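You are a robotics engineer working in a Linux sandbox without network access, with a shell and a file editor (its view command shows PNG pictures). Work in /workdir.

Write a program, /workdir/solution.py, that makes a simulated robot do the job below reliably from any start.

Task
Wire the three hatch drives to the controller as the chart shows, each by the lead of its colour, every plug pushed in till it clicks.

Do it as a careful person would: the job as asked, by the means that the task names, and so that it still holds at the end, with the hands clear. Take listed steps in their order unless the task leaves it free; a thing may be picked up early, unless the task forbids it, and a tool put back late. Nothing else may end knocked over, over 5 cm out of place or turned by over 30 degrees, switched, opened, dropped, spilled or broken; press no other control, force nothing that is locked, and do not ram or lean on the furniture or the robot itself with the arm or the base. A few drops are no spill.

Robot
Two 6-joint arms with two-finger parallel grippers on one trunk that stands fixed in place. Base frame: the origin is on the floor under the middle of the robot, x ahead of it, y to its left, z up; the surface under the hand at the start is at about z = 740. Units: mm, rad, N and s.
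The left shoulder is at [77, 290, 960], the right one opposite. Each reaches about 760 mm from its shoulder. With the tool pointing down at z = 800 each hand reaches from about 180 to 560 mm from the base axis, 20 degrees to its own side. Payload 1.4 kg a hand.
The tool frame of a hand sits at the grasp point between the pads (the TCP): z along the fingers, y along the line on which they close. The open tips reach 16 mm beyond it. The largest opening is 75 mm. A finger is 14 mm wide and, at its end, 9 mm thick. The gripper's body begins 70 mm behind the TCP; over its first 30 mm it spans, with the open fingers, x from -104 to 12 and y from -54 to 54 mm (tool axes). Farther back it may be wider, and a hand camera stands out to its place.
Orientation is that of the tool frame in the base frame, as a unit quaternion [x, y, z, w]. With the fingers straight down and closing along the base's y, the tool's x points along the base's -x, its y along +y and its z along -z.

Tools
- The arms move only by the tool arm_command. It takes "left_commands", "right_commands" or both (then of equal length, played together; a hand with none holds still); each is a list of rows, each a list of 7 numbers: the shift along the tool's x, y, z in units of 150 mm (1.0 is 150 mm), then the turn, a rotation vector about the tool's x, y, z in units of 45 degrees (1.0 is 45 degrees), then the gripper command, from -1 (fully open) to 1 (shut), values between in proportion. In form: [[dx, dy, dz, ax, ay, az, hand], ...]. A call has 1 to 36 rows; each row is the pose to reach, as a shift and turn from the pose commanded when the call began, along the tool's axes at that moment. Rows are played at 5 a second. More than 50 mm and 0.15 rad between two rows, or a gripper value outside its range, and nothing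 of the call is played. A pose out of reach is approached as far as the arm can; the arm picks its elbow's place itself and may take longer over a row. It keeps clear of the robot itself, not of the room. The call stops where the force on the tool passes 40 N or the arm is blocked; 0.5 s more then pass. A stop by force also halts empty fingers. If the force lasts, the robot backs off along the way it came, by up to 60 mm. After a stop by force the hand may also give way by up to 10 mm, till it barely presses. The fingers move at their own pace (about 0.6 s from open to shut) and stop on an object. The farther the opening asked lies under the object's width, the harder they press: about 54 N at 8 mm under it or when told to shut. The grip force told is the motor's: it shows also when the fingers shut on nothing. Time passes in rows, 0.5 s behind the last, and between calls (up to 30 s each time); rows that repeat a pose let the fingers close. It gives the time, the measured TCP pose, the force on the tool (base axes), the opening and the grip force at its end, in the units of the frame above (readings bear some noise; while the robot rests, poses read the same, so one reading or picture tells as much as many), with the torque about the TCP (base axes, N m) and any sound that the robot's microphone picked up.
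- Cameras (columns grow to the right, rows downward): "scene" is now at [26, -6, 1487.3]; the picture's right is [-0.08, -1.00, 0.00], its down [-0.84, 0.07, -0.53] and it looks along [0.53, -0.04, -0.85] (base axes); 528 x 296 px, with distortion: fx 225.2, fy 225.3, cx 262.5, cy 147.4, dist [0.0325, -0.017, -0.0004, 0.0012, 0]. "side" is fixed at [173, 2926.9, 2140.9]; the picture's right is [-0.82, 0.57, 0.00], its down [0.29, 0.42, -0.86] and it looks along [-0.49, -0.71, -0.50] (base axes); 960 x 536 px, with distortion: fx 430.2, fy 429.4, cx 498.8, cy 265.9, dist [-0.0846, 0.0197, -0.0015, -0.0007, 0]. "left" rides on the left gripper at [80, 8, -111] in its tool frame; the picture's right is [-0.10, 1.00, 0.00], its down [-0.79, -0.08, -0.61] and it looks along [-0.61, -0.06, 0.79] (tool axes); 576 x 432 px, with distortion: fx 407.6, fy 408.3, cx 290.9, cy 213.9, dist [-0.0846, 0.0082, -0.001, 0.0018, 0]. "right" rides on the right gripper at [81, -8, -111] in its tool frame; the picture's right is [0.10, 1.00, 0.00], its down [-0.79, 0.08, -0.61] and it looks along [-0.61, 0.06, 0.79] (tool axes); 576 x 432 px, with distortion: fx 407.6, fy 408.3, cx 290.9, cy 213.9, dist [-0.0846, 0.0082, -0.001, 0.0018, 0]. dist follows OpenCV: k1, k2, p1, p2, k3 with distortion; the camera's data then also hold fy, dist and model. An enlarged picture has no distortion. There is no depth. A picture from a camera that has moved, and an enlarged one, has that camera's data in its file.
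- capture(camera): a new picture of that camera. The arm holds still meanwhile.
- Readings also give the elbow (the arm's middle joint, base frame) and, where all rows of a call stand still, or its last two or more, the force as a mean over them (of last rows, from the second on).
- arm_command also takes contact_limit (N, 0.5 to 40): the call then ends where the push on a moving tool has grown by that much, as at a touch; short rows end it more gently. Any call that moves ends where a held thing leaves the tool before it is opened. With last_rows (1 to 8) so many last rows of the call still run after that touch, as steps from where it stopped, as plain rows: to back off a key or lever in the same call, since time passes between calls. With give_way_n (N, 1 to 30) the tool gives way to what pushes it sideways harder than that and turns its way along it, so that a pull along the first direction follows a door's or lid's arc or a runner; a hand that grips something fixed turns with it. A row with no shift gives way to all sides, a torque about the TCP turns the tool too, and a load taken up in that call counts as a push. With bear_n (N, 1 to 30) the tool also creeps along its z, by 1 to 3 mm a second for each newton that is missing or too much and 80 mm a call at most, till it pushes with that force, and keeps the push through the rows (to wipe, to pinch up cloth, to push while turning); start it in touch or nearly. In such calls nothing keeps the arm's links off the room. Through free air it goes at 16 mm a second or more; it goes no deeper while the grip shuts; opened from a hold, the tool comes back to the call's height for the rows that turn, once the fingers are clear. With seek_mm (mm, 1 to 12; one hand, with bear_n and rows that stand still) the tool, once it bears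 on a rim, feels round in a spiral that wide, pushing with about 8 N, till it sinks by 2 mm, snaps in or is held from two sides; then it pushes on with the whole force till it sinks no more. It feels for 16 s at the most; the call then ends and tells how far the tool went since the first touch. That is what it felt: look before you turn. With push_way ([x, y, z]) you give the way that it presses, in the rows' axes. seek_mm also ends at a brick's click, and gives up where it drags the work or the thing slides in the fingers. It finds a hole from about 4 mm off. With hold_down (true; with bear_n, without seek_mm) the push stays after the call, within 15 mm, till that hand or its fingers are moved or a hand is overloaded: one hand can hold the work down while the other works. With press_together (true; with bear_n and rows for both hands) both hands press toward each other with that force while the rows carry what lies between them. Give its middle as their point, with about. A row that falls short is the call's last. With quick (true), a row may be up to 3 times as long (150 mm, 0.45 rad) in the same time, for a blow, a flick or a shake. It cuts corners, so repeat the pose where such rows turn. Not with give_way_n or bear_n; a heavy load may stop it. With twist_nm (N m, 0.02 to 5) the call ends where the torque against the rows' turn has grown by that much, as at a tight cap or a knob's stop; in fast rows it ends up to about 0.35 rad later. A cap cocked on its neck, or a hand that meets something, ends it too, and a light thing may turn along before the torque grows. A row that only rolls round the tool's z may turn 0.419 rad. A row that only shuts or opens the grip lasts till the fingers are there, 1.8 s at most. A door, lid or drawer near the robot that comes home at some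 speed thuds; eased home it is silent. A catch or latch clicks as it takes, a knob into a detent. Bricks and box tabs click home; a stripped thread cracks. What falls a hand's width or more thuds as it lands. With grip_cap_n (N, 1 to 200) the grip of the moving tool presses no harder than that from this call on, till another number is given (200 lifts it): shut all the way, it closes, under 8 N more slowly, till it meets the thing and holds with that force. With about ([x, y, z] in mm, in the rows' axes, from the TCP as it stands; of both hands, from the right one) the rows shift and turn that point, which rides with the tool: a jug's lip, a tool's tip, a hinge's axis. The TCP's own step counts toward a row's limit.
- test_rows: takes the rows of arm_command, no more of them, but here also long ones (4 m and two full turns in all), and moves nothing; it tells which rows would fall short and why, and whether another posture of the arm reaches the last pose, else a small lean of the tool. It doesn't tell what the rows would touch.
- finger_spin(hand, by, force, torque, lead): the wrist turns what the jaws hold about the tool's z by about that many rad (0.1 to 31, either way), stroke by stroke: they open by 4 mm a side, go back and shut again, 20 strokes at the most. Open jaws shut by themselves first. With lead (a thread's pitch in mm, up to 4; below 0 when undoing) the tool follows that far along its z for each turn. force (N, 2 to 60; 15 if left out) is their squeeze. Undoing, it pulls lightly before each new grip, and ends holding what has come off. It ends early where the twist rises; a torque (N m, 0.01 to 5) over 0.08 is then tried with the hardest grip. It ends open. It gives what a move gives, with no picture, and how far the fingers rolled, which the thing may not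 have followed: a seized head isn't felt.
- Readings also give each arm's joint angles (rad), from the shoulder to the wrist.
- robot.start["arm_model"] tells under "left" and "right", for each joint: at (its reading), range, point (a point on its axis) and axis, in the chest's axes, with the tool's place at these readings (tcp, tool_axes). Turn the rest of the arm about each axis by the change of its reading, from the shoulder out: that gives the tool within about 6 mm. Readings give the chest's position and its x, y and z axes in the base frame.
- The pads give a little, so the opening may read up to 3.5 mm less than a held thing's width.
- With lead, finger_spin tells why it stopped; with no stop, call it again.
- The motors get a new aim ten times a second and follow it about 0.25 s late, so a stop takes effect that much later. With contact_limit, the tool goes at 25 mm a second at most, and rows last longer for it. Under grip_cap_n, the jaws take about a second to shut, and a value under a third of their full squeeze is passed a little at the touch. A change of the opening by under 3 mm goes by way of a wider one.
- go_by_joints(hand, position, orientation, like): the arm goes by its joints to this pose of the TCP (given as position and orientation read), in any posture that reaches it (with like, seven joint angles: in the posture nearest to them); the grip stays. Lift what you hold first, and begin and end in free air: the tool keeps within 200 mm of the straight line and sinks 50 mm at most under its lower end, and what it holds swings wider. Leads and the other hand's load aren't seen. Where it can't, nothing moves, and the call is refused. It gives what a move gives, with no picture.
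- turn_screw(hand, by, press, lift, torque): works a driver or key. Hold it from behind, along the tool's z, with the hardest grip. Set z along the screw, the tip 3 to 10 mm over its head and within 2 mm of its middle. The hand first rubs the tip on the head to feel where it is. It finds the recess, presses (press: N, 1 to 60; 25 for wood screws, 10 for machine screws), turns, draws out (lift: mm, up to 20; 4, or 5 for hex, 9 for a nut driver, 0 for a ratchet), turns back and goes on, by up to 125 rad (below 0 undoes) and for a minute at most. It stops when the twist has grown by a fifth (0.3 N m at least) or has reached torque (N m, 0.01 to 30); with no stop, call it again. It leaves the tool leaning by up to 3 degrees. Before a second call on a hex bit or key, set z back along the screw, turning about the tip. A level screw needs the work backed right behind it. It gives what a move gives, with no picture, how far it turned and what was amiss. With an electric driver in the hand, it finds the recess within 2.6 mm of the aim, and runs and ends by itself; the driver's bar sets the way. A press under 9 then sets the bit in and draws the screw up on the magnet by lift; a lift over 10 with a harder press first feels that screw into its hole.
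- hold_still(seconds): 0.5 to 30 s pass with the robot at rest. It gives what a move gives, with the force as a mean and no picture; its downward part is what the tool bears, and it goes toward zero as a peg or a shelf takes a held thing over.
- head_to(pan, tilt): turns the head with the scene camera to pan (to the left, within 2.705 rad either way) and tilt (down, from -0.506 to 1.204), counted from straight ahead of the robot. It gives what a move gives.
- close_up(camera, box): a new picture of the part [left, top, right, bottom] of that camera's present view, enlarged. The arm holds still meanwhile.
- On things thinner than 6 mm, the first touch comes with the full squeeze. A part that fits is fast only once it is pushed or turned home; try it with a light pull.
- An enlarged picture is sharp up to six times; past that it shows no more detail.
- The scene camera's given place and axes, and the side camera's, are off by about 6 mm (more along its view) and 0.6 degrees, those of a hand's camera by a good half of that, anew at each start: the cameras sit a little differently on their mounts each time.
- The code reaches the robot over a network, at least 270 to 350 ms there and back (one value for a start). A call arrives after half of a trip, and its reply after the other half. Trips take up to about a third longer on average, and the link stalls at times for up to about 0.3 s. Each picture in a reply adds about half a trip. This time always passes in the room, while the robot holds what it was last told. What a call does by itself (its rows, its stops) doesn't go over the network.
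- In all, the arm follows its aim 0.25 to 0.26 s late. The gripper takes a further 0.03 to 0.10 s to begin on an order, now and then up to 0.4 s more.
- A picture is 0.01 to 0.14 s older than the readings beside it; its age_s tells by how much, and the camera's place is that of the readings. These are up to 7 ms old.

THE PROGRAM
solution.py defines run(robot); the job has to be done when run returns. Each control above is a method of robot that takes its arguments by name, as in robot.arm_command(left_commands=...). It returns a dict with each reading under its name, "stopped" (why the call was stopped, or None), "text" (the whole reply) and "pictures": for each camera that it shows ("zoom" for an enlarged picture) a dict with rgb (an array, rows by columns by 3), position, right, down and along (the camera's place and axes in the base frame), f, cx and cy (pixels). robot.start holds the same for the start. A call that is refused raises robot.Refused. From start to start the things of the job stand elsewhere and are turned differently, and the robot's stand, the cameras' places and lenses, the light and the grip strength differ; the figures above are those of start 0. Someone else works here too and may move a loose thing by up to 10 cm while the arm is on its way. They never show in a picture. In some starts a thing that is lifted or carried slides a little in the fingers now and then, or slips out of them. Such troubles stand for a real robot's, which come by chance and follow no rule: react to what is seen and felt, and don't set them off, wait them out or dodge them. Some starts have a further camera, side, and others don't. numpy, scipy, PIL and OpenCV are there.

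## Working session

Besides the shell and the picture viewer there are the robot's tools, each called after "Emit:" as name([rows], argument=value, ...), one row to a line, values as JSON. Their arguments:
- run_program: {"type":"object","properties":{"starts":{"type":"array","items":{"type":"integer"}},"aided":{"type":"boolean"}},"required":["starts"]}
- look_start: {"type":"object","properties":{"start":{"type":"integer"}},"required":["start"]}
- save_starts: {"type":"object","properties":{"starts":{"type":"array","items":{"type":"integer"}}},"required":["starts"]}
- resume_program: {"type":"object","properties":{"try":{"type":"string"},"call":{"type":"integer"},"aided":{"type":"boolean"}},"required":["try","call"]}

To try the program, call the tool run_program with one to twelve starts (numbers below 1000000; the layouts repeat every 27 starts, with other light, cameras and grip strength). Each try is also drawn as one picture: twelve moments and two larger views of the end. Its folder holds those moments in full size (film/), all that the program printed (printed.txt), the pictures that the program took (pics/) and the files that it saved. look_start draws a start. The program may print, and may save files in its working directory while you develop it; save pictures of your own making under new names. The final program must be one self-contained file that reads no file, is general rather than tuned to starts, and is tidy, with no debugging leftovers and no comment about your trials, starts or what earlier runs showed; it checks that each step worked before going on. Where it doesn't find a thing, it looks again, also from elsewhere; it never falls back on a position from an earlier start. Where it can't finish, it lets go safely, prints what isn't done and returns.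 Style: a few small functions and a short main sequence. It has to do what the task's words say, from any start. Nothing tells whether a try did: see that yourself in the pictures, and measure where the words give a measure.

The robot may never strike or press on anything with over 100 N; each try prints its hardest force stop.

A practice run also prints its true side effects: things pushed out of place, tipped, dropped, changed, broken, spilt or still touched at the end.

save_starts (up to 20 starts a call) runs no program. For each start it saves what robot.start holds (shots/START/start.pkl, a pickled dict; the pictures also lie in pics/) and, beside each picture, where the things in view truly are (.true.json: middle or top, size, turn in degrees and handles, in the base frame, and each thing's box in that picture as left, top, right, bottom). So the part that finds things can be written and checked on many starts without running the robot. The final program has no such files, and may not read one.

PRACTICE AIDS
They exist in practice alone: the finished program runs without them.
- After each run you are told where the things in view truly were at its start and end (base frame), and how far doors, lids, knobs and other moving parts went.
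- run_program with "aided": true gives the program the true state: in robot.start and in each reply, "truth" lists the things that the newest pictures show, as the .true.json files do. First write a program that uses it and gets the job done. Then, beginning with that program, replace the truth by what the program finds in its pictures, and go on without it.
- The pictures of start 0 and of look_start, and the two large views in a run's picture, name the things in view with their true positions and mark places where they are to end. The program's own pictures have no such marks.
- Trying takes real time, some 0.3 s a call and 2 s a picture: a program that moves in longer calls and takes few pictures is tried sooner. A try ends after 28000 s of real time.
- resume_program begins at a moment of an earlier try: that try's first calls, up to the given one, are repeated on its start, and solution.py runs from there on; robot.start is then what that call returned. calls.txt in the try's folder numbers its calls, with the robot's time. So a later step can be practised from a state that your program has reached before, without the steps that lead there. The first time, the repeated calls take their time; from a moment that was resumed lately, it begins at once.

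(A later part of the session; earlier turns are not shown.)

View /workdir/tmp/s1019.png

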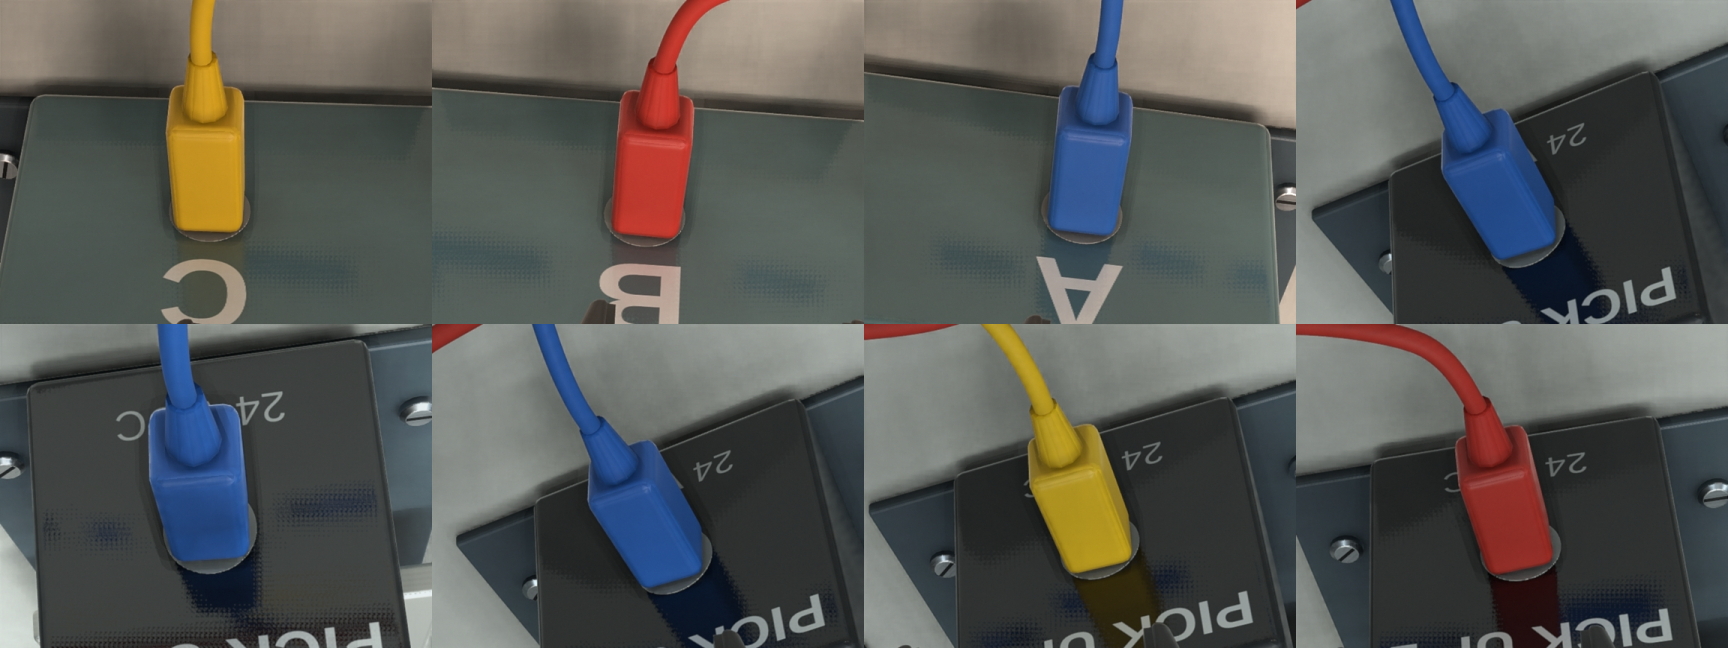

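```bash
cd /workdir && sed -n 1,520p solution.py
```

```text
"""Wire three hatch drives to their controller as the chart shows, guided by the two hand cameras.

Poses are 4 x 4 matrices in the base frame and lengths are in mm. A plug's frame lies in the middle of its body, with x
toward the pin. A hold is a plug's pose in the tool frame. The left hand serves the drives, the right the controller.
"""
from collections import namedtuple
from contextlib import suppress
from dataclasses import dataclass
from itertools import accumulate, combinations, product

import cv2
import numpy as np
from numpy.linalg import inv, norm
from scipy import ndimage
from scipy.spatial.transform import Rotation

TABLE = 740.0
TABLE_DEPTH = 270.0  # from the sockets to the table's front edge
PLUG_LEVEL = TABLE + 7.5
SOCKET_LEVEL = TABLE + 42
BOX_TOP = TABLE + 80
TRAVEL_LEVEL = BOX_TOP + 32
AISLE = 290.0  # an x with free air between the robot's stand and the boxes
COLOURS = ("red", "yellow", "blue")
RING_RADIUS = 9.18
LEAD_LENGTH = 600.0
BODY, BODY_EDGE = np.array([14.9, 7.42, 7.42]), 2.0
SEAT = 16.4  # the middle of a plug that is home stands less far before its ring
EMPTY_GRIP = 0.8  # fingers that shut on nothing read less
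SQUARE_GRIP = (11.0, 15.2)  # what they read on the flats of a plug
FINGERTIP = np.array([6.0, 0, 16])  # the fingertips' rear corners in the tool frame
AHEAD, DOWN = np.array([1.0, 0, 0]), np.array([0, 0, -1.0])
CLEAR_RAY = np.array([-0.41, 0, 0.912])  # a line of sight of the hand camera that passes the fingers
JOINTS = [0, 1, 3, 4, 5, 6]
FRICTION = np.radians([0.2, 0.65, 0.52, 0.42, 0.28, 0.24])  # how far each joint trails its command
FOLDED = 2.68  # with the elbow bent more, a hand that points down may meet the shoulder
STIFFNESS = np.array([80e3, 80e3, 80e3, 10e3, 10e3, 10e3])  # N mm per rad
SURVEY = [(290, 250, 990, 0, 0), (290, 250, 990, 0, 25), (290, 250, 990, 0, 50), (300, 330, 950, 35, 5),
          (380, 150, 920, -10, 25), (380, 330, 900, 0, 35), (330, 250, 900, 80, 20), (280, 200, 930, -30, -10)]
MORE_SURVEY = [(340, y, 900, 0, pitch) for pitch in (30, 20) for y in (420, 300, 180, 60)]
TABLE_MAP = np.array([[1.0, 0, 120], [0, 1, -650], [0, 0, PLUG_LEVEL], [0, 0, 1]])  # map pixel to table point
TABLE_MAP_SIZE = (580, 1300)
OWN_BODY = np.array([[[-500, -900, 0], [176, 900, 845]], [[-500, -900, 0], [128, 900, 1300]]])  # the stand and the trunk


class Trouble(Exception):
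    """A step did not work."""


# Geometry

def turn(vector):
    vector = np.asarray(vector, float)
    angle = norm(vector, axis=-1)[..., None, None] + 1e-12
    cross = np.cross(np.eye(3), vector[..., None, :]) / angle
    return np.eye(3) + np.sin(angle) * cross + (1 - np.cos(angle)) * cross @ cross


def turn_vector(pose):
    return Rotation.from_matrix(pose[:3, :3]).as_rotvec()


def rigid(shift, axes=np.eye(3)):
    pose = np.zeros(np.shape(shift)[:-1] + (4, 4))
    pose[..., :3, :3], pose[..., :3, 3], pose[..., 3, 3] = axes, shift, 1
    return pose


def frame(position, yaw=0.0, pitch=0.0, roll=0.0):
    yaw, pitch, roll = np.radians([yaw, pitch, roll])
    return rigid(position, turn([0, 0, yaw]) @ turn([0, -pitch, 0]) @ turn([roll, 0, 0]))


def hand(position, yaw=0.0, pitch=0.0):
    """Tool pose with the fingers leaning forward from straight down by pitch."""
    return frame(position, yaw, pitch) * [-1, 1, -1, 1]


class Grip(namedtuple("Grip", "back height pitch skew flip roll", defaults=(0, 0, 0))):
    """A way to take a plug or its lead, with the fingertips that far behind the plug's middle and that high over it."""

    @property
    def pose(self):
        """The tool in the plug's frame."""
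        return frame([-self.back, 0, self.height], roll=self.roll) @ hand([0, 0, 0], self.flip + self.skew, self.pitch) @ rigid(-FINGERTIP)

    @property
    def hold(self):
        """The closing fingers turn the plug square to them."""
        return inv(self._replace(skew=0, roll=0).pose)

    @property
    def opening(self):
        return (25 if self.back < BODY[0] else 17) + 0.4 * abs(self.skew)


PLUGGING = Grip(13, -4.5, 40)


def raised(pose, height, lean=0):
    """Higher up, and toward the aisle: by lean, or the more the higher it is."""
    lean = max(lean, height / 4 - 5)
    return rigid([np.clip(AISLE - pose[0, 3], -lean, lean), 0, height]) @ pose


def overhead(pose):
    return raised(pose, max(0, TRAVEL_LEVEL - pose[2, 3]))


def heading(pose):
    return np.degrees(np.arctan2(pose[1, 0], pose[0, 0]))


def apply(pose, points):
    return (pose[..., :3, :3] @ np.asarray(points, float)[..., None])[..., 0] + pose[..., :3, 3]


def subdivide(start, end):
    """Poses up to the end, no farther apart than two rows may be."""
    step = inv(start) @ end
    count = int(max(norm(step[:3, 3]) / 48, norm(turn_vector(step)) / 0.145)) + 1
    return [start @ rigid(share * step[:3, 3], turn(share * turn_vector(step))) for share in np.arange(1, count + 1) / count]


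def chain(pivots, turns):
    """Motion of each link when the joints at these pivots turn by these rotation vectors."""
    steps = rigid(pivots) @ rigid(0 * pivots, turn(turns)) @ rigid(-pivots)
    return np.array(list(accumulate(np.moveaxis(steps, -3, 0), np.matmul)))


def minimise(misfit, x, rounds):
    """Robust Gauss-Newton; misfit gives the errors of the measurements and of the priors, in standard deviations."""
    for left in range(rounds, 0, -1):
        errors, priors = misfit(x)
        both = np.r_[errors, priors]
        slopes = np.array([(np.concatenate(misfit(x + step)) - both) * 1e3 for step in 1e-3 * np.eye(len(x))]).T
        weights = np.r_[1 / np.hypot(1, errors / (2 * left)), np.ones(len(priors))]
        x = x - np.linalg.lstsq(slopes * weights[:, None], both * weights, rcond=None)[0]
    return x


def body_points():
    ways = np.array([frame([0, 0, 0], yaw, pitch)[:3, 0] for yaw, pitch in product(range(5, 360, 10), range(-85, 90, 10))])
    return np.sign(ways) * (BODY - BODY_EDGE) + BODY_EDGE * ways


def finger_points(side, opening, bulge=0):
    tip = np.array([[6, 0, 16], [6, 7, 16], [-5, 7, 16], [-5, 0, 16]])
    root = np.array([[12, 0, -62], [12, 20, -62], [-95, 20 + bulge / 4, bulge - 62], [-95, 0, bulge - 62]])
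    return (np.linspace(tip, root, 40).reshape(-1, 3) + [0, opening / 2, 0]) * [1, side, 1]


BODY_POINTS = body_points()
RING_POINTS = turn(np.radians(np.arange(0, 360, 5))[:, None] * [1, 0, 0]) @ [0, 0, RING_RADIUS]
HOUSING_POINTS = np.array([*product(np.linspace(-104, 12, 9), np.linspace(-54, 54, 7), (-70, -100)), *product((40, 70, 100), (-28, 0, 28), (-92, -130))])


def clearance(tool, opening, boxes):
    """How far the hand stays from the boxes. The fingers' front edges touch sooner than they seem to."""
    points = np.r_[finger_points(1, opening, 28), finger_points(-1, opening, 28), HOUSING_POINTS]
    points = (tool[..., :3, :3] @ points.T + tool[..., :3, 3:])[..., None, :, :]
    return np.maximum(boxes[:, 0, :, None] - points, points - boxes[:, 1, :, None]).max(-2).min()


# Pictures

def camera_pose(data):
    return rigid(data["position"], np.array([data["right"], data["down"], data["along"]]).T)


class Picture:
    """An undistorted picture of a hand camera."""

    def __init__(self, data, arm):
        self.rgb = data["rgb"]
        self.lens = np.array([[data["f"], 0, data["cx"]], [0, data["f"], data["cy"]], [0, 0, 1]])
        if "dist" in data:
            given = self.lens + np.diag([0, data["fy"] - data["f"], 0])
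            self.rgb = cv2.undistort(self.rgb, given, np.array(data["dist"], float), None, self.lens)
        self.posture, self.pose_read = arm.posture(arm.angles()), camera_pose(data)
        self.pose = true_camera(self.posture, self.pose_read, arm.errors)
        self.fingers = self.finger_mask(arm.tool(), arm.read("grip_width"))

    def project(self, points):
        local = apply(inv(self.pose), points) @ self.lens.T
        return local[..., :2] / local[..., 2:]

    def scale(self, point):
        """Pixels to the mm at that point; negative behind the camera."""
        return self.lens[0, 0] / apply(inv(self.pose), point)[2]

    def on_level(self, pixel, level):
        ray = self.pose[:3, :3] @ inv(self.lens) @ [*pixel, 1]
        return self.pose[:3, 3] + ray * (level - self.pose[2, 3]) / ray[2]

    def table_map(self, mask):
        to_pixel = self.lens @ (inv(self.pose) @ TABLE_MAP)[:3]
        return cv2.warpPerspective(mask.astype(np.float32), to_pixel, TABLE_MAP_SIZE, flags=cv2.INTER_LINEAR | cv2.WARP_INVERSE_MAP) > 0.5

    def channels(self):
        return cv2.GaussianBlur(self.rgb.astype(np.float32), (0, 0), 0.7).transpose(2, 0, 1) + 4

    def chroma(self, colour):
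        r, g, b = self.channels()
        return {"red": r - g, "yellow": g - b, "blue": b - g}[colour]

    def mask(self, colour):
        r, g, b = channels = self.channels()
        least = 0.3 * np.maximum(channels.max(0), 45)
        if colour == "red":
            return (r - np.maximum(g, b) > least) & (g - b < 0.25 * r)
        if colour == "yellow":
            return (np.minimum(r, 1.15 * g) - b > least) & (g - b > 0.25 * r) & (r > 0.9 * g)
        return (1.3 * (b - np.maximum(1.1 * r, g)) > least) & (r < 0.6 * b)

    def thickness(self, colour):
        """How deep each pixel lies in that colour; none at the picture's edge, beyond which nothing is known."""
        return depth_inside(np.pad(self.mask(colour)[1:-1, 1:-1], 1))

    def leads(self, but=None):
        return np.any([self.mask(colour) for colour in COLOURS if colour != but], 0)

    def finger_mask(self, tool, opening):
        covered = np.zeros(self.rgb.shape[:2], np.uint8)
        for side in (-1, 1):
            pixels = self.project(apply(tool, finger_points(side, opening)))
            cv2.fillConvexPoly(covered, cv2.convexHull(pixels.astype(np.int32)), 1)
        return covered > 0


def depth_inside(mask):
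    return cv2.distanceTransform(mask.astype(np.uint8), cv2.DIST_L2, 5)


def sample(image, pixels):
    return ndimage.map_coordinates(image.astype(np.float32), [pixels[..., 1], pixels[..., 0]], order=1, mode="nearest")


def outline(pixels, count=90):
    """Weights that blend the pixels into places spread round their hull, and the outward normals there."""
    first = cv2.convexHull(pixels.astype(np.float32), returnPoints=False)[:, 0]
    second = np.roll(first, -1)
    sides = pixels[second] - pixels[first]
    lengths = np.r_[0, np.cumsum(norm(sides, axis=1))]
    share, side = np.modf(np.interp((np.arange(count) + 0.5) / count * lengths[-1], lengths, np.arange(len(lengths))))
    side = side.astype(int)
    return np.c_[first[side], second[side]], np.c_[1 - share, share], sides[side, ::-1] * [1, -1] / norm(sides[side], axis=1)[:, None]


def fit_shape(picture, image, shape, pose_of, spread, reach, leads, trusted=True):
    """Fit the outline of a convex shape to where image falls off. Gives its pose and the share of outline found."""
    x = np.zeros(len(spread))
    scale = picture.scale(pose_of(x)[:3, 3])
    blur, free = max(1.0, 0.15 * scale), depth_inside(~(picture.fingers | leads)) > 0.8 * scale
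    for span in np.geomspace(reach, 0.5, 6):
        pairs, weights, normals = outline(picture.project(apply(pose_of(x), shape)))
        points = (shape[pairs] * weights[..., None]).sum(1)
        rim = picture.project(apply(pose_of(x), points))
        offsets = np.arange(-span * scale - 2 * blur, span * scale + 2 * blur, blur / 4)
        lines = rim[:, None] + normals[:, None] * offsets[:, None]
        fall = -10 * ndimage.gaussian_filter1d(sample(image, lines), 4, order=1, mode="nearest") * sample(trusted & free, lines)
        best = (fall * np.exp(-0.5 * (offsets / offsets[-1]) ** 2)).argmax(1)
        seen = (fall[np.arange(len(best)), best] > 0.08) & (sample(free, rim + 1.5 * scale * normals) > 0.5)
        edges = rim + normals * offsets[best, None]

        def misfit(x):
            gaps = ((edges - picture.project(apply(pose_of(x), points))) * normals).sum(1)
            return gaps[seen] / max(0.5, 0.3 * span * scale), x / spread
        x = minimise(misfit, x, 2)
    return pose_of(x), (np.abs(misfit(x)[0]) < 2.5).sum() / len(seen)


def fit_plug(picture, colour, guess, spread, reach, foremost=False):
    """Refine a plug's pose; spread tells how unsure its x, y, z, yaw, pitch and roll are. Leads may hide it unless it is foremost."""
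    chroma, mask = picture.chroma(colour), picture.mask(colour)
    if not mask.any():
        return guess, 0.0
    trusted = depth_inside(mask) < 1 + 1.2 * picture.scale(guess[:3, 3])
    image = np.maximum(chroma / np.percentile(chroma[mask], 70), -0.2)
    return fit_shape(picture, image, BODY_POINTS, lambda x: guess @ frame(x[:3], *x[3:]), spread, reach, not foremost and picture.leads(colour), trusted)


def fit_ring(picture, guess, spread, reach):
    pose, share = fit_shape(picture, picture.channels()[0] / 100, RING_POINTS, lambda x: rigid(guess + x), spread, reach, picture.leads())
    return pose[:3, 3], share


def fit_lying_plug(picture, colour, guess):
    """A twisted lead may hold its plug on an edge, so several rolls are tried. The roll is given apart from the pose."""
    fits = [fit_plug(picture, colour, guess @ frame([0, 0, 0], roll=roll), [6, 6, 3, 10, 5, 12], 7) for roll in (0, -24, 24, 45)]
    plug, share = max(fits, key=lambda fit: fit[1])
    pitch, roll = np.degrees(np.arcsin(plug[2, :2]))
    return frame(plug[:3, 3], heading(plug), pitch), (roll + 45) % 90 - 45, share


def find_plugs(picture, colour, least_share):
    """Poses of the plugs of that colour that lie on the table, the best seen first. Other leads may cross them."""
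    own = picture.table_map(picture.mask(colour))
    room = depth_inside(own | picture.table_map(ndimage.binary_dilation(picture.leads(colour), iterations=2)) & (depth_inside(~own) < 4.5))
    labels, count = ndimage.label(room > 6.2)
    ways = np.radians(np.arange(0, 360, 3))
    tails = -np.arange(12, 30)[:, None, None] * np.c_[np.cos(ways), np.sin(ways)]
    found = []
    for label in range(1, count + 1):
        core = np.argwhere(labels == label)
        if 8 < len(core) < 500:
            middle = np.average(core, 0, room[tuple(core.T)] - 6)[::-1]
            boots = sample(room, middle + tails).mean(0)
            guess = frame((TABLE_MAP @ [*middle, 1])[:3], np.degrees(ways[boots.argmax()]))
            if boots.max() > 2.2 and picture.scale(guess[:3, 3]) > 0:
                found.append(fit_plug(picture, colour, guess, [5, 5, 0.3, 15, 0.1, 0.1], 3))
    return [plug for plug, share in sorted(found, key=lambda fit: -fit[1]) if share > least_share]


def follow_lead(picture, colour, plug):
    """For each 10 mm of lead seen behind a plug, the pose that the plug would have if the lead ran straight from there."""
    depth, poses = picture.thickness(colour), {0: plug}
    spot = frame(plug[:3, 3], heading(plug)) @ rigid(-20 * AHEAD)

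    def thickness(pose, *along):
        return sample(depth, picture.project(apply(pose, np.outer(along, AHEAD) + 3 * DOWN))).mean() / picture.scale(pose[:3, 3])
    for back in range(30, 251, 10):
        steps = {bend: spot @ frame([0, 0, 0], bend) @ rigid(-10 * AHEAD) for bend in range(-72, 73, 4)}
        spot = steps[max(steps, key=lambda bend: thickness(steps[bend], 2, -2, -6) - abs(bend) / 100)]
        if min(thickness(spot, 4), thickness(spot, -4)) > 0.6:
            poses[back] = spot @ rigid(back * AHEAD)
    return poses


def centre_on(picture, colour, plug, back):
    """Shift a pose sideways till it lies on what is seen of that colour, that far behind the plug's middle."""
    depth, line = picture.thickness(colour), np.array([[x - back, 0, 0 if back < BODY[0] else -4] for x in (-4, 0, 4)])
    shifts = np.arange(-16, 16.1, 0.5)
    depths = np.array([sample(depth, picture.project(apply(plug, line + [0, shift, 0]))).mean() for shift in shifts])
    if depths.max() < 0.8 * picture.scale(plug[:3, 3]):
        raise Trouble("the lead was not where it had been seen")
    return plug @ rigid([0, shifts[depths.argmax()], 0])


def ring_between(outer, hole):
    """Middle and radius of the ring that these two contours bound, if they do."""
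    if len(outer) < 48 or not 0.04 < cv2.contourArea(hole) / cv2.contourArea(outer) < 0.32:
        return None
    centre, size, angle = cv2.fitEllipse(outer)
    to_circle = 2 * turn([0, 0, np.radians(angle)])[:2, :2] / np.maximum(size, 1e-3)
    rim, inner = ((contour[:, 0] - centre) @ to_circle for contour in (outer, hole))
    big, small = (norm(points - points.mean(0), axis=1) for points in (rim, inner))
    if big.std() < 0.035 and small.std() < 0.16 * small.mean() and norm(inner.mean(0)) < 0.13:
        return np.r_[centre, max(size) / 2]
    return None


def find_rings(picture):
    """Pixels of the light rings round the sockets."""
    grey = cv2.resize(picture.channels().mean(0), None, fx=3, fy=3, interpolation=cv2.INTER_CUBIC)
    groups = []
    for level in np.geomspace(28, 204, 22):
        contours, links = cv2.findContours((grey > level).astype(np.uint8), cv2.RETR_CCOMP, cv2.CHAIN_APPROX_NONE)
        for hole, link in zip(contours, links[0] if contours else []):
            ring = ring_between(contours[link[3]], hole) if link[3] >= 0 else None
            if ring is not None:
                group = next((group for group in groups if norm(group[0][:2] - ring[:2]) < ring[2] / 2), None)
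                groups.append([ring]) if group is None else group.append(ring)
    rings = [(np.median(group, 0) - [1, 1, 0]) / 3 for group in groups]
    return [ring[:2] for ring in rings if 0.8 < ring[2] / picture.scale(picture.on_level(ring[:2], SOCKET_LEVEL)) / RING_RADIUS < 1.35]


def find_fingertips(pictures, expected):
    """Pixels of the open fingers' tips, which are dark in all pictures."""
    grey = np.max([picture.rgb.min(2) for picture in pictures], 0).astype(np.float32)
    tips = []
    for corner in expected.astype(int) - 30:
        patch = cv2.resize(grey[corner[1]:corner[1] + 60, corner[0]:corner[0] + 60], None, fx=4, fy=4, interpolation=cv2.INTER_CUBIC)
        rows, columns = np.nonzero(patch <= (np.percentile(patch, 5) + np.median(patch)) / 2)
        tips.append(corner + (np.array([columns[rows < rows.min() + 12].mean(), rows.min()]) - 1.5) / 4)
    return np.array(tips)


# The chart

def find_bar(picture, colour):
    """Right end and run of the chart's line of that colour. The hand camera sees the chart upside down."""
    labels, _ = ndimage.label(picture.mask(colour))
    for label in np.argsort(-np.bincount(labels.ravel())[1:])[:4] + 1:
        pixels = np.argwhere(labels == label)[:, ::-1].astype(np.float32)
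        middle, size, angle = cv2.minAreaRect(pixels)
        run = turn([0, 0, np.radians(angle)])[:2, np.argmax(size)] * max(size)
        if 50 < max(size) and 6 * min(size) < max(size) < 30 * min(size) and len(pixels) > 0.65 * np.prod(size) and abs(run[1]) < abs(run[0]):
            run *= -np.sign(run[0])
            return middle + run / 2, run
    raise Trouble(f"no {colour} line seen on the chart")


def read_letter(picture, end, run):
    """The letter on the tile at the end of a line, told by how many holes it has."""
    down, right = np.mgrid[-0.24:0.24:96j, -0.06:0.54:120j][..., None]
    patch = sample(picture.channels()[0], end + right * run + down * run[::-1] * [-1, 1]).clip(0, 255).astype(np.uint8)
    light = patch > cv2.threshold(patch, 0, 1, cv2.THRESH_OTSU)[0]
    labels, _ = ndimage.label(light)
    sizes = np.bincount(labels.ravel())
    sizes[np.r_[0, labels[0], labels[-1], labels[:, 0], labels[:, -1]]] = 0
    letter = labels == sizes.argmax()
    holes = (np.bincount(ndimage.label(ndimage.binary_fill_holes(letter) & ~letter)[0].ravel())[1:] > 0.015 * sizes.max()).sum()
    if not 200 < sizes.max() < 2000 or holes > 2:
        raise Trouble("a letter of the chart is not clear")
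    return "CAB"[holes]


def read_chart(arm, controller):
    """Colour and controller socket for drives 1, 2 and 3."""
    for (distance, height), aside in product(((680, 95), (600, 120), (560, 70)), (-85, -150, -20, 60)):
        spot = controller + [250, aside, height]
        if arm.face(spot, distance, (38, 45, 32), 0):
            picture = arm.zoom(spot, 560)
            try:
                rows = sorted(((colour, *find_bar(picture, colour)) for colour in COLOURS), key=lambda row: -row[1][1])
                chart = [(colour, read_letter(picture, end, run)) for colour, end, run in rows]
            except Trouble:
                continue
            if len({letter for _, letter in chart}) == 3:
                return chart
    raise Trouble("the chart could not be read")


# The arms. Their errors are 6 joint offsets, 4 sags, 6 joint gains, and the shift and turn of the camera on its mount.

Posture = namedtuple("Posture", "angles pivots spindles tool loads")
USUAL_ERRORS = np.r_[[0] * 6, 0.02, 0.08, 0.4, 0.2, [0] * 12]
ERROR_SPREAD = np.r_[1.5, 2.5, 2.5, 3, 2, 2.5, 0.1, 0.2, 0.6, 0.5, [1] * 6, 2.5, 2.5, 6, 0.3, 0.3, 0.3]
MIDDLE_ANGLES = np.array([0, 0.8, 1.0, 1.1, 1.57, 0])


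def bend(posture, errors):
    """The motion that takes a pose of the hand as read to the true one."""
    sag = np.r_[0, errors[6:10], 0] * (posture.loads - [0, 7, 4.5, 0, 0, 0])
    slips = np.radians(errors[:6] + sag + errors[10:16] * (posture.angles - [0, 0.4, 1.3, 1, 1.57, 0]))
    return chain(posture.pivots, posture.spindles * slips[..., None])[-1]


def mount_error(errors):
    return rigid(errors[16:19], turn(np.radians(errors[19:])))


def true_camera(posture, pose_read, errors):
    return bend(posture, errors) @ pose_read @ mount_error(errors)


class Arm:
    def __init__(self, robot, side):
        self.robot, self.side, self.readings = robot, side, dict(robot.start)
        self.sign = 1 if side == "left" else -1
        model, chest = robot.start["arm_model"][side], np.array(robot.start["chest position"])
        self.at, self.limits, pivots, self.spindles = (np.array(model[key])[JOINTS] for key in ("at", "range", "point", "axis"))
        self.pivots, self.home = pivots + chest, rigid(model["tcp"] + chest, np.array(model["tool_axes"]).T)
        self.camera = robot.start["pictures"][side]
        self.mount = inv(self.tool_read()) @ camera_pose(self.camera)
        self.errors, self.aim, self.opening, self.hold, self.sounds = USUAL_ERRORS, self.tool_read(), 75, None, []

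    def read(self, name):
        return self.readings[f"{self.side}_{name}"]

    def angles(self):
        return self.solve(self.tool_read(), np.array(self.read("joint angles"))[JOINTS])

    def tool_read(self):
        return rigid(self.read("position"), Rotation.from_quat(self.read("orientation")).as_matrix())

    def tool(self):
        return bend(self.posture(self.angles()), self.errors) @ self.tool_read()

    def posture(self, angles):
        links = chain(self.pivots, self.spindles * (angles - self.at)[:, None])
        pivots, spindles, tool = apply(links, self.pivots), apply(links, self.spindles) - links[:, :3, 3], links[-1] @ self.home
        masses = np.array([(pivots[1] + pivots[2]) / 2, (pivots[2] + pivots[3]) / 2, pivots[4], pivots[5], 0.6 * pivots[5] + 0.4 * tool[:3, 3]])
        levers = np.cross(masses - pivots[:, None], [0, 0, -1]) @ spindles[..., None]
        return Posture(angles, pivots, spindles, tool, np.triu(levers[..., 0], -1) @ [0.012, 0.01, 0.004, 0.004, 0.007])

    def solve(self, tool_read, angles=MIDDLE_ANGLES):
        for _ in range(30):
            now = self.posture(angles)
            gap = np.r_[tool_read[:3, 3] - now.tool[:3, 3], 200 * turn_vector(tool_read @ inv(now.tool))]
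            slopes = np.c_[np.cross(now.spindles, now.tool[:3, 3] - now.pivots), 200 * now.spindles]
            step = np.linalg.solve(slopes @ slopes.T + 25 * np.eye(6), slopes @ gap)
            angles = np.clip(angles + step / max(1, 2 * np.abs(step).max()), *self.limits.T)
            if np.abs(angles - now.angles).max() < 2e-4:
                break
        return angles

    def angles_for(self, tool):
        """Joint readings at which the tool truly stands at that pose."""
        angles = self.solve(tool)
        for _ in range(3):
            angles = self.solve(inv(bend(self.posture(angles), self.errors)) @ tool, angles)
        return angles

    def reaches(self, tool, margin=0.05):
        posture = self.posture(self.angles_for(tool))
        if norm((bend(posture, self.errors) @ posture.tool - tool)[:3]) > 1 or clearance(posture.tool, 75, OWN_BODY) < 0:
            return False
        return np.abs(posture.angles[:, None] - self.limits).min() > margin

    def play(self, poses):
        """Command these poses, given as the arm reads them, and tell whether all were played."""
        poses = [pose for pair in zip([self.aim] + poses, poses) for pose in subdivide(*pair)]
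        for first in range(0, len(poses), 36):
            steps = inv(self.aim) @ np.array(poses[first:first + 36])
            rows = [np.r_[step[:3, 3] / 150, turn_vector(step) / (np.pi / 4), 1 - 2 * self.opening / 75].tolist() for step in steps]
            self.readings.update(self.robot.arm_command(**{f"{self.side}_commands": rows}))
            self.sounds += [line for line in self.readings["text"].splitlines() if line.startswith("heard")]
            if self.readings["stopped"] or "out of reach" in self.readings["text"]:
                self.aim = self.tool_read()
                return False
            self.aim = self.aim @ steps[-1]
        return True

    def glide(self, start, end, pace):
        """Poses that turn the joints evenly with the TCP on a line. Each joint is led by as much as it trails."""
        start, end = np.array([start, end]) + FRICTION * np.sign(end - start)
        ends = [self.posture(angles).tool[:3, 3] for angles in (start, end)]
        count = int(max(norm(ends[1] - ends[0]) / pace, np.abs(end - start).sum() / 0.12)) + 2
```

```bash
cd /workdir && sed -n 520,1049p solution.py
```

```text
        count = int(max(norm(ends[1] - ends[0]) / pace, np.abs(end - start).sum() / 0.12)) + 2
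        poses = [rigid(place, self.posture(angles).tool[:3, :3]) for place, angles in zip(np.linspace(*ends, count), np.linspace(start, end, count))]
        return poses[1:] + poses[-1:]

    def move(self, tool, pace=30):
        return self.play(self.glide(self.angles(), self.angles_for(tool), pace))

    def approach(self, tool, way, within):
        """Go exactly to a pose. Coming along the same way each time, the joints trail alike, so a miss can be made up."""
        goal = self.angles_for(tool)
        run_up = goal - self.angles_for(rigid(-5 * way) @ tool)
        start = goal - np.sign(run_up) * np.maximum(np.abs(run_up), 0.005)
        for _ in range(4):
            if not self.play(self.glide(self.angles(), start, 12) + self.glide(start, goal, 3.5)):
                return
            if norm(np.cross(apply(self.tool(), FINGERTIP) - apply(tool, FINGERTIP), way)) < within:
                return
            self.aim = self.posture(goal + FRICTION * np.sign(run_up) + 0.7 * (self.angles() - goal)).tool

    def step(self, shift):
        """The joints' present aim, and their turn for a small shift of the tool."""
        tool = self.tool()
        return self.solve(self.aim, self.angles()), self.angles_for(rigid(shift) @ tool) - self.angles_for(tool)

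    def advance(self, shift, pace):
        """Go on along the way of the last approach."""
        aimed, step = self.step(shift)
        shares = np.r_[np.linspace(0, 1, int(norm(shift) / pace) + 2)[1:], 1]
        return self.play([self.posture(aimed + share * step).tool for share in shares])

    def push(self, point, depth, force):
        """Go on along +x and press. The aim leads so that the soft joints press at the point without tilting the hand."""
        aimed, step = self.step(depth * AHEAD)
        posture = self.posture(aimed)
        give = np.cross(posture.spindles, point - posture.pivots)[:, 0] / STIFFNESS
        finished = self.play([self.posture(aimed + min(1, now / 10) * step + now * give).tool for now in np.linspace(2, force, 8)])
        if finished:
            self.play([self.posture(aimed + step + now * give).tool for now in (10, 4, 0)])

    def rise(self):
        if self.tool()[2, 3] < TRAVEL_LEVEL - 10:
            self.move(overhead(self.tool()), pace=15)

    def travel(self, tool):
        """Go up, across above the boxes, and down."""
        self.rise()
        self.move(overhead(tool))
        if tool[2, 3] < TRAVEL_LEVEL:
            self.move(tool, pace=15)

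    def open_to(self, opening):
        self.opening, self.hold = opening, None
        self.play([self.aim])

    def held(self):
        """Where the plug in the fingers is."""
        return apply(self.tool(), self.hold[:3, 3])

    def park(self):
        place = hand([280, self.sign * 330, 980])
        if norm(self.tool()[:3, 3] - place[:3, 3]) > 40:
            self.travel(place)

    def face(self, point, distance=280, pitches=(0, -10, 10, 20, 30), yaw=None):
        """Bring a point into the camera's view, clear of the fingers, if the arm can."""
        if yaw is None:
            yaw = np.degrees(np.arctan2(*(point - self.pivots[0])[1::-1])) / 2
        for pitch in pitches:
            tool = hand(point, yaw, pitch) @ rigid(-self.mount[:3, 3] - distance * CLEAR_RAY)
            if tool[0, 3] > 200 and self.reaches(tool):
                self.travel(tool)
                return True
        return False

    def look(self):
        return Picture(self.robot.capture(camera=self.side)["pictures"][self.side], self)

    def zoom(self, point, width):
        """An enlarged picture that spans that many mm round a point."""
        local = apply(inv(self.tool() @ self.mount @ mount_error(self.errors)), point)
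        flat, camera, size = local[:2] / local[2], self.camera, np.array(self.camera["rgb"].shape[1::-1])
        pixel = [camera["cx"], camera["cy"]] + camera["f"] * flat * (1 + camera["dist"][0] * flat @ flat)
        half = size / 2 * np.clip(width * camera["f"] / local[2] / size[0], 1 / 6, 1)
        pixel = np.clip(pixel, half, size - half)
        reply = self.robot.close_up(camera=self.side, box=np.r_[pixel - half, pixel + half].astype(int).tolist())
        return Picture(reply["pictures"]["zoom"], self)


class Survey:
    """Rings and plugs seen from many poses. That each must stand in one place tells the arm's errors."""

    OPEN_TIPS = np.array([[6.2, -39.4, 15.6], [6.2, 39.4, 15.6]])

    def __init__(self, arm):
        self.arm, self.pictures, self.sightings, self.kinds, self.places = arm, [], [], [], np.zeros((0, 3))

    def look_from(self, x, y, z, yaw, pitch):
        self.arm.travel(hand([x, self.arm.sign * y, z], self.arm.sign * yaw, pitch))
        picture = self.arm.look()
        self.pictures.append(picture)
        for pixel in find_rings(picture):
            self.note(picture, "ring", picture.on_level(pixel, SOCKET_LEVEL))
        for colour in COLOURS:
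            for plug in find_plugs(picture, colour, 0.55):
                self.note(picture, colour, np.r_[plug[:2, 3], PLUG_LEVEL])
        if self.sightings:
            self.calibrate()

    def note(self, picture, kind, place):
        same = [mark for mark, known in enumerate(self.places) if self.kinds[mark] == kind and norm((known - place) * [0.6, 1, 1]) < 30]
        if not same:
            self.kinds.append(kind)
            self.places = np.r_[self.places, [place]]
        self.sightings.append((picture, (same + [len(self.kinds) - 1])[0], picture.project(place)))

    def calibrate(self):
        arm, (pictures, marks, pixels), lens = self.arm, zip(*self.sightings), self.pictures[0].lens
        postures = Posture(*map(np.array, zip(*(picture.posture for picture in pictures))))
        poses_read, middle = np.array([picture.pose_read for picture in pictures]), arm.posture(MIDDLE_ANGLES)
        tips = apply(inv(arm.mount), self.OPEN_TIPS) @ lens.T
        pixels = np.r_[pixels, find_fingertips(self.pictures, tips[:, :2] / tips[:, 2:])]

        def misfit(x):
            errors, places = x[:22], np.c_[x[22:].reshape(-1, 2), self.places[:, 2]]
            seen = apply(inv(true_camera(postures, poses_read, errors)), places[list(marks)])
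            seen = np.r_[seen, apply(inv(arm.mount @ mount_error(errors)), self.OPEN_TIPS)] @ lens.T
            drift = (bend(middle, errors) @ middle.tool - middle.tool)[:3, 3]
            return (seen[:, :2] / seen[:, 2:] - pixels).ravel() / 1.2, np.r_[(errors - USUAL_ERRORS) / ERROR_SPREAD, drift / 3]
        x = minimise(misfit, np.r_[arm.errors, self.places[:, :2].ravel()], 4)
        arm.errors, self.places[:, :2] = x[:22], x[22:].reshape(-1, 2)

    def found(self, kind):
        """Places of that kind, from the arm's own side inward."""
        return sorted((place for known, place in zip(self.kinds, self.places) if known == kind), key=lambda place: -self.arm.sign * place[1])

    def sockets(self):
        """Three evenly spaced rings in a row, from left to right, or none."""
        rows = [np.array(row[::self.arm.sign]) for row in combinations(self.found("ring"), 3)]
        rows = [row for row in rows if np.ptp(row[:, 0]) < 15 and abs(row[:, 1] @ [1, -2, 1]) < 12 and row[0, 1] - row[1, 1] > 45]
        return next((list(row) for row in rows if row[0, 0] < min(row[0, 0] for row in rows) + 50), [])

    def spots(self):
        """Places on the table before the sockets, from which all of it on this side is seen."""
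        first, _, last = self.sockets()
        return [np.array([first[0] - back, y, PLUG_LEVEL]) for back in (70, 190) for y in np.linspace(first[1] + 90, last[1] - 100, 4)]


def survey(arm):
    seen = Survey(arm)
    for view in SURVEY:
        seen.look_from(*view)
    for view in MORE_SURVEY:
        if not seen.sockets():
            seen.look_from(*view)
    if not seen.sockets():
        raise Trouble(f"the sockets on the {arm.side} were not found")
    arm.park()
    return seen


# The job

@dataclass(eq=False)
class End:
    """One end of a lead, and the socket that it belongs in."""
    colour: str
    name: str
    arm: Arm
    socket: np.ndarray
    lies: np.ndarray  # where the plug was last known to be
    spots: list  # where else to look for it
    room: np.ndarray = None  # table map of the distance to the other leads
    covered: bool = False  # whether one of them lies over the plug
    misses: tuple = ()  # where the fingers came up empty since the plug was last held
    rests: int = 0  # how often it was laid down
    seated: bool = False
    mate: "End" = None

    def facing(self, x, y=0.0, z=0.0, tilt=0.0):
        return frame(self.socket, pitch=tilt) @ rigid([x, y, z])

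    def room_at(self, points):
        return sample(self.room, np.atleast_2d(points)[:, :2] - TABLE_MAP[:2, 2]).min()


def plan(left, right):
    """The six ends, from the middle outward, so that the leads already plugged in run away from the next socket."""
    right.park()
    drives, controller = survey(left), survey(right)
    if drives.sockets()[-1][1] < controller.sockets()[0][1] + 30:
        raise Trouble("the drives could not be told from the controller")
    chart = read_chart(right, controller.sockets()[1])
    ends = []
    for number, (colour, letter) in enumerate(chart):
        for seen, index, name in ((drives, number, f"drive {number + 1}"), (controller, "ABC".index(letter), f"controller {letter}")):
            socket = seen.sockets()[index]
            lies = next((place for place in seen.found(colour) if place[0] < socket[0] - 12), socket * [1, 1, 0] + [-120, 0, PLUG_LEVEL])
            ends.append(End(colour, name, seen.arm, socket, lies, seen.spots()))
        ends[-1].mate, ends[-2].mate = ends[-2:]
    middle = (drives.sockets()[-1][1] + controller.sockets()[0][1]) / 2
    return sorted(ends, key=lambda end: abs(end.socket[1] - middle))


def obstacles(ends):
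    """Lower and upper corners of the boxes and of the plugs that stick out of them."""
    boxes = [end.socket + [[0, -47, -50], [120, 47, BOX_TOP - SOCKET_LEVEL]] for end in ends]
    return np.array(boxes + [end.socket + [[-75, -8, -25], [0, 8, 8]] for end in ends if end.seated])


def sight(end, spot):
    """Look at a spot. If the plug is in view, note what lies round it and give what follow_lead gives."""
    arm = end.arm
    arm.opening = 75
    if arm.face(spot):
        picture = arm.look()
        for plug in find_plugs(picture, end.colour, 0.4):
            if plug[0, 3] < end.socket[0] - 10 and arm.sign * plug[1, 3] > -80:
                end.lies, end.room = plug[:3, 3], depth_inside(~picture.table_map(picture.leads(end.colour)))
                end.covered = end.rests < 4 and end.room_at(apply(plug, np.outer(range(-32, 16, 2), AHEAD))) < 1
                return follow_lead(picture, end.colour, plug)
    return None


def locate(end):
    """Look for the plug where it was last, then all over this arm's side. After a miss, take in more of its lead."""
    inward = np.array([0, -end.arm.sign * 90, 0]) * (len(end.misses) % 2)
    for spot in [end.lies] + sorted(end.spots, key=lambda spot: norm(spot - end.lies)):
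        lead = sight(end, spot)
        if lead:
            return lead if norm(end.lies + inward - spot) < 50 else sight(end, end.lies + inward) or lead
    print(f"{end.colour} plug for {end.name}: not found")
    return None


def leeway(end, plug, grip, boxes):
    """How far the hand stays from the boxes on its way down, and the fingertips from the other leads."""
    tool = plug @ grip.pose
    gap = clearance(np.array([raised(tool, height) for height in (0, 25, 50, 75)]), grip.opening, boxes)
    return gap, end.room_at(apply(tool, FINGERTIP + [*product((0, -8), (-14, -8, 0, 8, 14), [0])]))


def can_grip(end, plug, grip, boxes, gap, room=1, margin=0.05):
    tool = plug @ grip.pose
    return min(np.subtract(leeway(end, plug, grip, boxes), [gap, room])) >= 0 and all(end.arm.reaches(pose, margin) for pose in (tool, overhead(tool)))


def plugging_grip(end, plug, boxes):
    """A grip from behind that serves for plugging in, if the plug lies well for one."""
    grips = (PLUGGING._replace(pitch=pitch, skew=skew) for pitch in (40, 44) for skew in sorted(range(-20, 21, 4), key=abs))
    return next((grip for grip in grips if can_grip(end, plug, grip, boxes, 5)), None)


def close_on(arm, plug, grip):
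    """Lower the open fingers and shut them. Tells how thick the thing between them is."""
    target = plug @ grip.pose
    arm.approach(raised(target, 17), DOWN, within=2)
    arm.advance((arm.tool() - target)[2, 3] * DOWN, pace=5)
    if norm((arm.tool() - target)[:3, 3] * [1, 1, 0.5]) > 8:
        raise Trouble("the fingers did not get down")
    arm.open_to(0)
    return arm.read("grip_width")


def awkwardness(end, plug, grip, boxes):
    """Fingers that shut on a lead would also take one that runs beside it, so they need more room than on a plug."""
    gap, room = leeway(end, plug, grip, boxes)
    misses = sum(norm((plug @ grip.pose)[:2, 3] - miss[:2]) < 25 for miss in end.misses)
    risks = 12 * max(0, 6 - gap) + (12 if grip.back < BODY[0] else 28) * max(0, 5 - room) + 35 * misses
    return grip.back / 4 + abs(grip.skew) + 1.5 * abs(grip.roll) + grip.flip / 6 + risks


def take_lead(end, lead, boxes):
    """Take a plug that lies badly, or its lead, from above, and draw it out from under the sockets."""
    arm = end.arm
    ways = list(product((15, 0, 30, -15), (0, 10, -10, 20, -20, 30, -30, 40, -40), (0, 180)))
    options = [(lead[0], Grip(4, -2 + max(0, abs(roll) - 15) / 3, *way, roll)) for way, roll in product(ways, (0, 8, -8, 15, -15, 24, -24))]
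    options += [(lead[back], Grip(back, -9, *way)) for way, back in product(ways, lead) if back >= 50]
    for plug, grip in sorted(options, key=lambda option: awkwardness(end, *option, boxes)):
        if can_grip(end, plug, grip, boxes, 0, 0) and arm.angles_for(plug @ grip.pose)[2] < FOLDED:
            arm.opening = grip.opening
            arm.travel(raised(plug @ grip.pose, 30))
            if close_on(arm, centre_on(arm.look(), end.colour, plug, grip.back), grip) < EMPTY_GRIP:
                raise Trouble("the fingers missed the lead")
            arm.hold = grip.hold
            arm.move(raised(arm.tool(), 10, lean=35), pace=10)
            return arm.rise()
    raise Trouble("the plug lies out of reach")


def pick(end, plug, grip, boxes):
    """Bring the open fingers over the plug, measure it from there, and take it."""
    arm = end.arm
    for _ in range(3):
        above = raised(plug @ grip.pose, 30)
        if norm((above - arm.tool())[:3] * [40, 40, 40, 1]) < 14:
            break
        arm.opening = grip.opening
        arm.travel(above)
        plug, roll, share = fit_lying_plug(arm.zoom(plug[:3, 3], 75), end.colour, plug)
        if share < 0.4:
            raise Trouble("the plug was not where it had been seen")
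        rolled = grip._replace(roll=np.clip(roll - np.clip(roll, -17, 17), -20, 20))
        grip = rolled if can_grip(end, plug, rolled, boxes, 1, 0, 0.02) else plugging_grip(end, plug, boxes)
        if grip is None:
            raise Trouble("the plug lies badly")
    arm.opening = grip.opening
    if not SQUARE_GRIP[0] < close_on(arm, plug, grip) < SQUARE_GRIP[1]:
        raise Trouble("the fingers did not close squarely on the plug")
    arm.hold = grip.hold
    arm.rise()


def check_hold(end):
    """The plug must sit firmly in the fingers, and so that they stay clear of the box when it is home."""
    arm = end.arm
    if arm.read("grip_width") < SQUARE_GRIP[0]:
        raise Trouble("the plug slipped out of the fingers")
    along, _, height = apply(inv(arm.hold), FINGERTIP)
    home = end.facing(-BODY[0]) @ inv(arm.hold)
    firm = arm.read("grip_width") < SQUARE_GRIP[1] and along > -18 and height < 2
    if not (firm and clearance(home, 2 * BODY[1], obstacles([end])) > 1 and arm.reaches(home, 0.01)):
        raise Trouble("the plug needs a new grip")


def measure_hold(end):
    """See how the plug sits in the fingers now: first its place, then its tilt."""
    arm, tool = end.arm, end.arm.tool()
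    picture = arm.zoom(arm.held(), 60)
    plug, _ = fit_plug(picture, end.colour, tool @ arm.hold, [4, 0.5, 4, 0.7, 0.7, 0.7], 5, foremost=True)
    plug, share = fit_plug(picture, end.colour, plug, [2, 0.3, 2, 0.5, 4, 0.5], 2, foremost=True)
    if share < 0.15:
        raise Trouble("the plug is not seen in the fingers")
    arm.hold = inv(tool) @ plug
    check_hold(end)


def measure_socket(end, spread, reach):
    """See where the socket is now. Tells how much of its ring was in view."""
    arm = end.arm
    picture = arm.zoom(end.socket, 65)
    socket, share = fit_ring(picture, end.socket, spread, reach)
    if share > 0.25:
        end.socket = socket
    return share


def line_up(end, tilt):
    """Bring the pin just before the socket. From a little below, the ring shows between the fingers."""
    arm = end.arm
    for _ in range(3):
        arm.approach(end.facing(-47, 0, -5, tilt) @ inv(arm.hold), AHEAD, within=2.5)
        measure_hold(end)
        measure_socket(end, [0.7, 2, 2], 3)
        if norm(arm.held() - end.facing(-47, 0, -5, tilt)[:3, 3]) < 5:
            break
    arm.approach(end.facing(-31, tilt=tilt) @ inv(arm.hold), AHEAD, within=1.3)


def press_home(end):
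    """Slide the pin in and push, twice, since the click comes a little before the stop. Tells whether it clicked."""
    arm = end.arm
    arm.sounds.clear()
    arm.advance((end.socket[0] - 22 - arm.held()[0]) * AHEAD, pace=2.5)
    arm.push(end.socket, depth=8.5, force=16)
    arm.push(end.socket, depth=1.5, force=21)
    return any("snap" in sound or "click" in sound for sound in arm.sounds)


def insert(end):
    arm = end.arm
    check_hold(end)
    for aside in (-22, 22, -38):
        arm.travel(end.facing(-55, arm.sign * aside, 60) @ inv(arm.hold))
        measure_hold(end)
        if measure_socket(end, [5, 5, 4], 8) > 0.6:
            break
    for tilt in (0, 3, 1.5):
        line_up(end, tilt)
        if press_home(end):
            end.seated, end.lies = True, np.r_[end.socket[:2] - [60, 0], PLUG_LEVEL]
            return
    raise Trouble("the plug did not click")


def resting_place(end, boxes):
    """A free spot at which the plug can be gripped well. If it was covered or laid down before, it is drawn farther out."""
    arm = end.arm
    socket, lies, mate = arm.sign * np.array([end.socket, end.lies, end.mate.socket])[:, 1]
    usual, farthest = max(socket, lies) - 15, min(socket + 200, mate + LEAD_LENGTH - 80 if end.mate.seated else np.inf)
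    spot = np.array([end.socket[0] - 95, max(usual, min(usual + 70 * bool(end.rests or end.covered), farthest)), PLUG_LEVEL])
    plugs = [(frame((spot + [x, y, 0]) * [1, arm.sign, 1], arm.sign * (55 + yaw)), norm([x, y, 1.5 * yaw]))
             for x, y, yaw in product(range(-50, 21, 10), range(-120, 21, 20), (0, -15, 15, -30, 30, 45))]
    plugs = [plug for plug, _ in sorted(plugs, key=lambda option: option[1] + 4 * max(0, 30 - end.room_at(option[0][:3, 3])))]
    for good, plug in product((True, False), plugs):
        tool = plug @ inv(arm.hold)
        if (not good or can_grip(end, plug, PLUGGING, boxes, 12, 0, 0.15)) and clearance(tool, 30, boxes) > 8 and arm.reaches(tool):
            return plug
    return plugs[0]


def let_go(end, boxes):
    """Release the plug, on the table unless it is in its socket, and take the hand away."""
    arm = end.arm
    end.misses = (*end.misses, arm.tool()[:3, 3]) if arm.hold is None else ()
    if not end.seated and arm.hold is not None and arm.read("grip_width") > EMPTY_GRIP:
        if arm.tool()[2, 3] < BOX_TOP:
            arm.move(rigid(-25 * AHEAD) @ arm.tool(), pace=8)
        plug = resting_place(end, boxes)
        arm.travel(raised(plug, 15) @ inv(arm.hold))
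        arm.move(raised(plug, 2) @ inv(arm.hold), pace=4)
        end.lies, end.rests = plug[:3, 3], end.rests + 1
    arm.open_to(max(arm.opening, 28))
    arm.rise()


def plug_in(end, lead, boxes):
    """Plug it in if it lies well; else take it up, to be laid down better."""
    grip = plugging_grip(end, lead[0], boxes) if len(end.misses) < 2 and not end.covered else None
    if grip is None:
        return take_lead(end, lead, boxes)
    pick(end, lead[0], grip, boxes)
    insert(end)


def attempt(step, end, seen, ends):
    """Try a step with a plug, given what was just seen of it, and let go."""
    boxes = obstacles(ends)
    try:
        step(end, seen, boxes)
    except (Trouble, end.arm.robot.Refused) as trouble:
        print(f"{end.colour} plug for {end.name}: {trouble}")
    let_go(end, boxes)


def while_loose(end, tries):
    """Find the plug anew for each try."""
    for _ in range(tries):
        lead = None if end.seated else locate(end)
        if lead is None:
            return
        yield lead


def in_the_way(other, end):
    """Whether this plug, once in, would bar the way to the other, or its lead's slack could push that off the table."""
    back, outward = (end.socket - other.lies)[:2] * [1, -end.arm.sign]
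    return (back < 130 and outward < (130 if back < 70 else 25)) or back > TABLE_DEPTH - 50


def connect(end, ends):
    """Lay aside the plugs that are in the way, then plug this one in."""
    for other in ends[ends.index(end) + 1:]:
        for lead in while_loose(other, 3 * (other.arm is end.arm)):
            if not in_the_way(other, end):
                break
            attempt(take_lead, other, lead, ends)
    for lead in while_loose(end, 7):
        attempt(plug_in, end, lead, ends)


def measure_standoff(end):
    """How far the plug's middle stands before the ring of its socket, or None if it is not seen there."""
    if not end.arm.face(end.facing(-SEAT)[:3, 3], 260, (20, 10, 30, 0)):
        return None
    picture = end.arm.zoom(end.facing(-SEAT)[:3, 3], 90)
    fits = [fit_plug(picture, end.colour, end.facing(-SEAT - out), [5, 5, 2, 2, 2, 2], 6) for out in (0, 8)]
    plug, share = max(fits, key=lambda fit: fit[1])
    guess = np.r_[end.socket[0], plug[1:3, 3]]
    ring, _ = fit_shape(picture, picture.channels().min(0) / 100, RING_POINTS, lambda x: rigid(guess + x), [4, 1, 1], 4, False)
    standoff = picture.on_level(picture.project(ring[:3, 3]), plug[2, 3])[0] - plug[0, 3]
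    return standoff if share > 0.3 else None


def press_again(end, standoff, boxes):
    """Take hold of a plug that stands out of its socket, and push it in."""
    arm, plug = end.arm, end.facing(-standoff)
    above, arm.opening = raised(plug @ PLUGGING.pose, 35), PLUGGING.opening + 8
    if clearance(above, arm.opening, boxes) < 0:
        raise Trouble("there is no room to press the plug home")
    arm.travel(above)
    plug, share = fit_plug(arm.zoom(plug[:3, 3], 75), end.colour, plug, [3, 6, 1, 2, 2, 1], 7)
    if share < 0.3:
        raise Trouble("the plug was not where it had been seen")
    if close_on(arm, rigid(plug[:3, 3]), PLUGGING) < SQUARE_GRIP[0]:
        raise Trouble("the fingers missed the plug")
    arm.hold = PLUGGING.hold
    arm.push(end.socket, depth=standoff - BODY[0] + 2, force=21)


def secure(end, ends):
    """A tug on its lead may have drawn a plug out a little, or altogether. Tells whether it is home in the end."""
    standoff = measure_standoff(end)
    for _ in range(3):
        if standoff is None or standoff < SEAT:
            break
        attempt(press_again, end, standoff, ends)
        standoff = measure_standoff(end)
    return standoff is not None and standoff < SEAT + 2


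def in_turn(ends, arms):
    """The ends one by one, each with the other arm out of the way."""
    for end in ends:
        next(arm for arm in arms if arm is not end.arm).park()
        yield end


def wire(ends, arms):
    """Plug all in, then look whether all are still in, and make good what is not."""
    for _ in range(4):
        for end in in_turn([end for end in ends if not end.seated], arms):
            connect(end, ends)
        for end in in_turn(sorted((end for end in ends if end.seated), key=lambda end: end.socket[1]), arms):
            end.seated = secure(end, ends)
        if all(end.seated for end in ends):
            return


def run(robot):
    arms, ends = (Arm(robot, "left"), Arm(robot, "right")), []
    try:
        ends = plan(*arms)
        wire(ends, arms)
    except (Trouble, robot.Refused) as trouble:
        print(f"Stopped: {trouble}")
    for arm in arms:
        with suppress(robot.Refused):
            arm.park()
    missing = [f"{end.colour} lead to {end.name}" for end in ends if not end.seated] if ends else ["all three leads"]
    print("Not done: " + ", ".join(missing) if missing else "All six plugs clicked home.")
```

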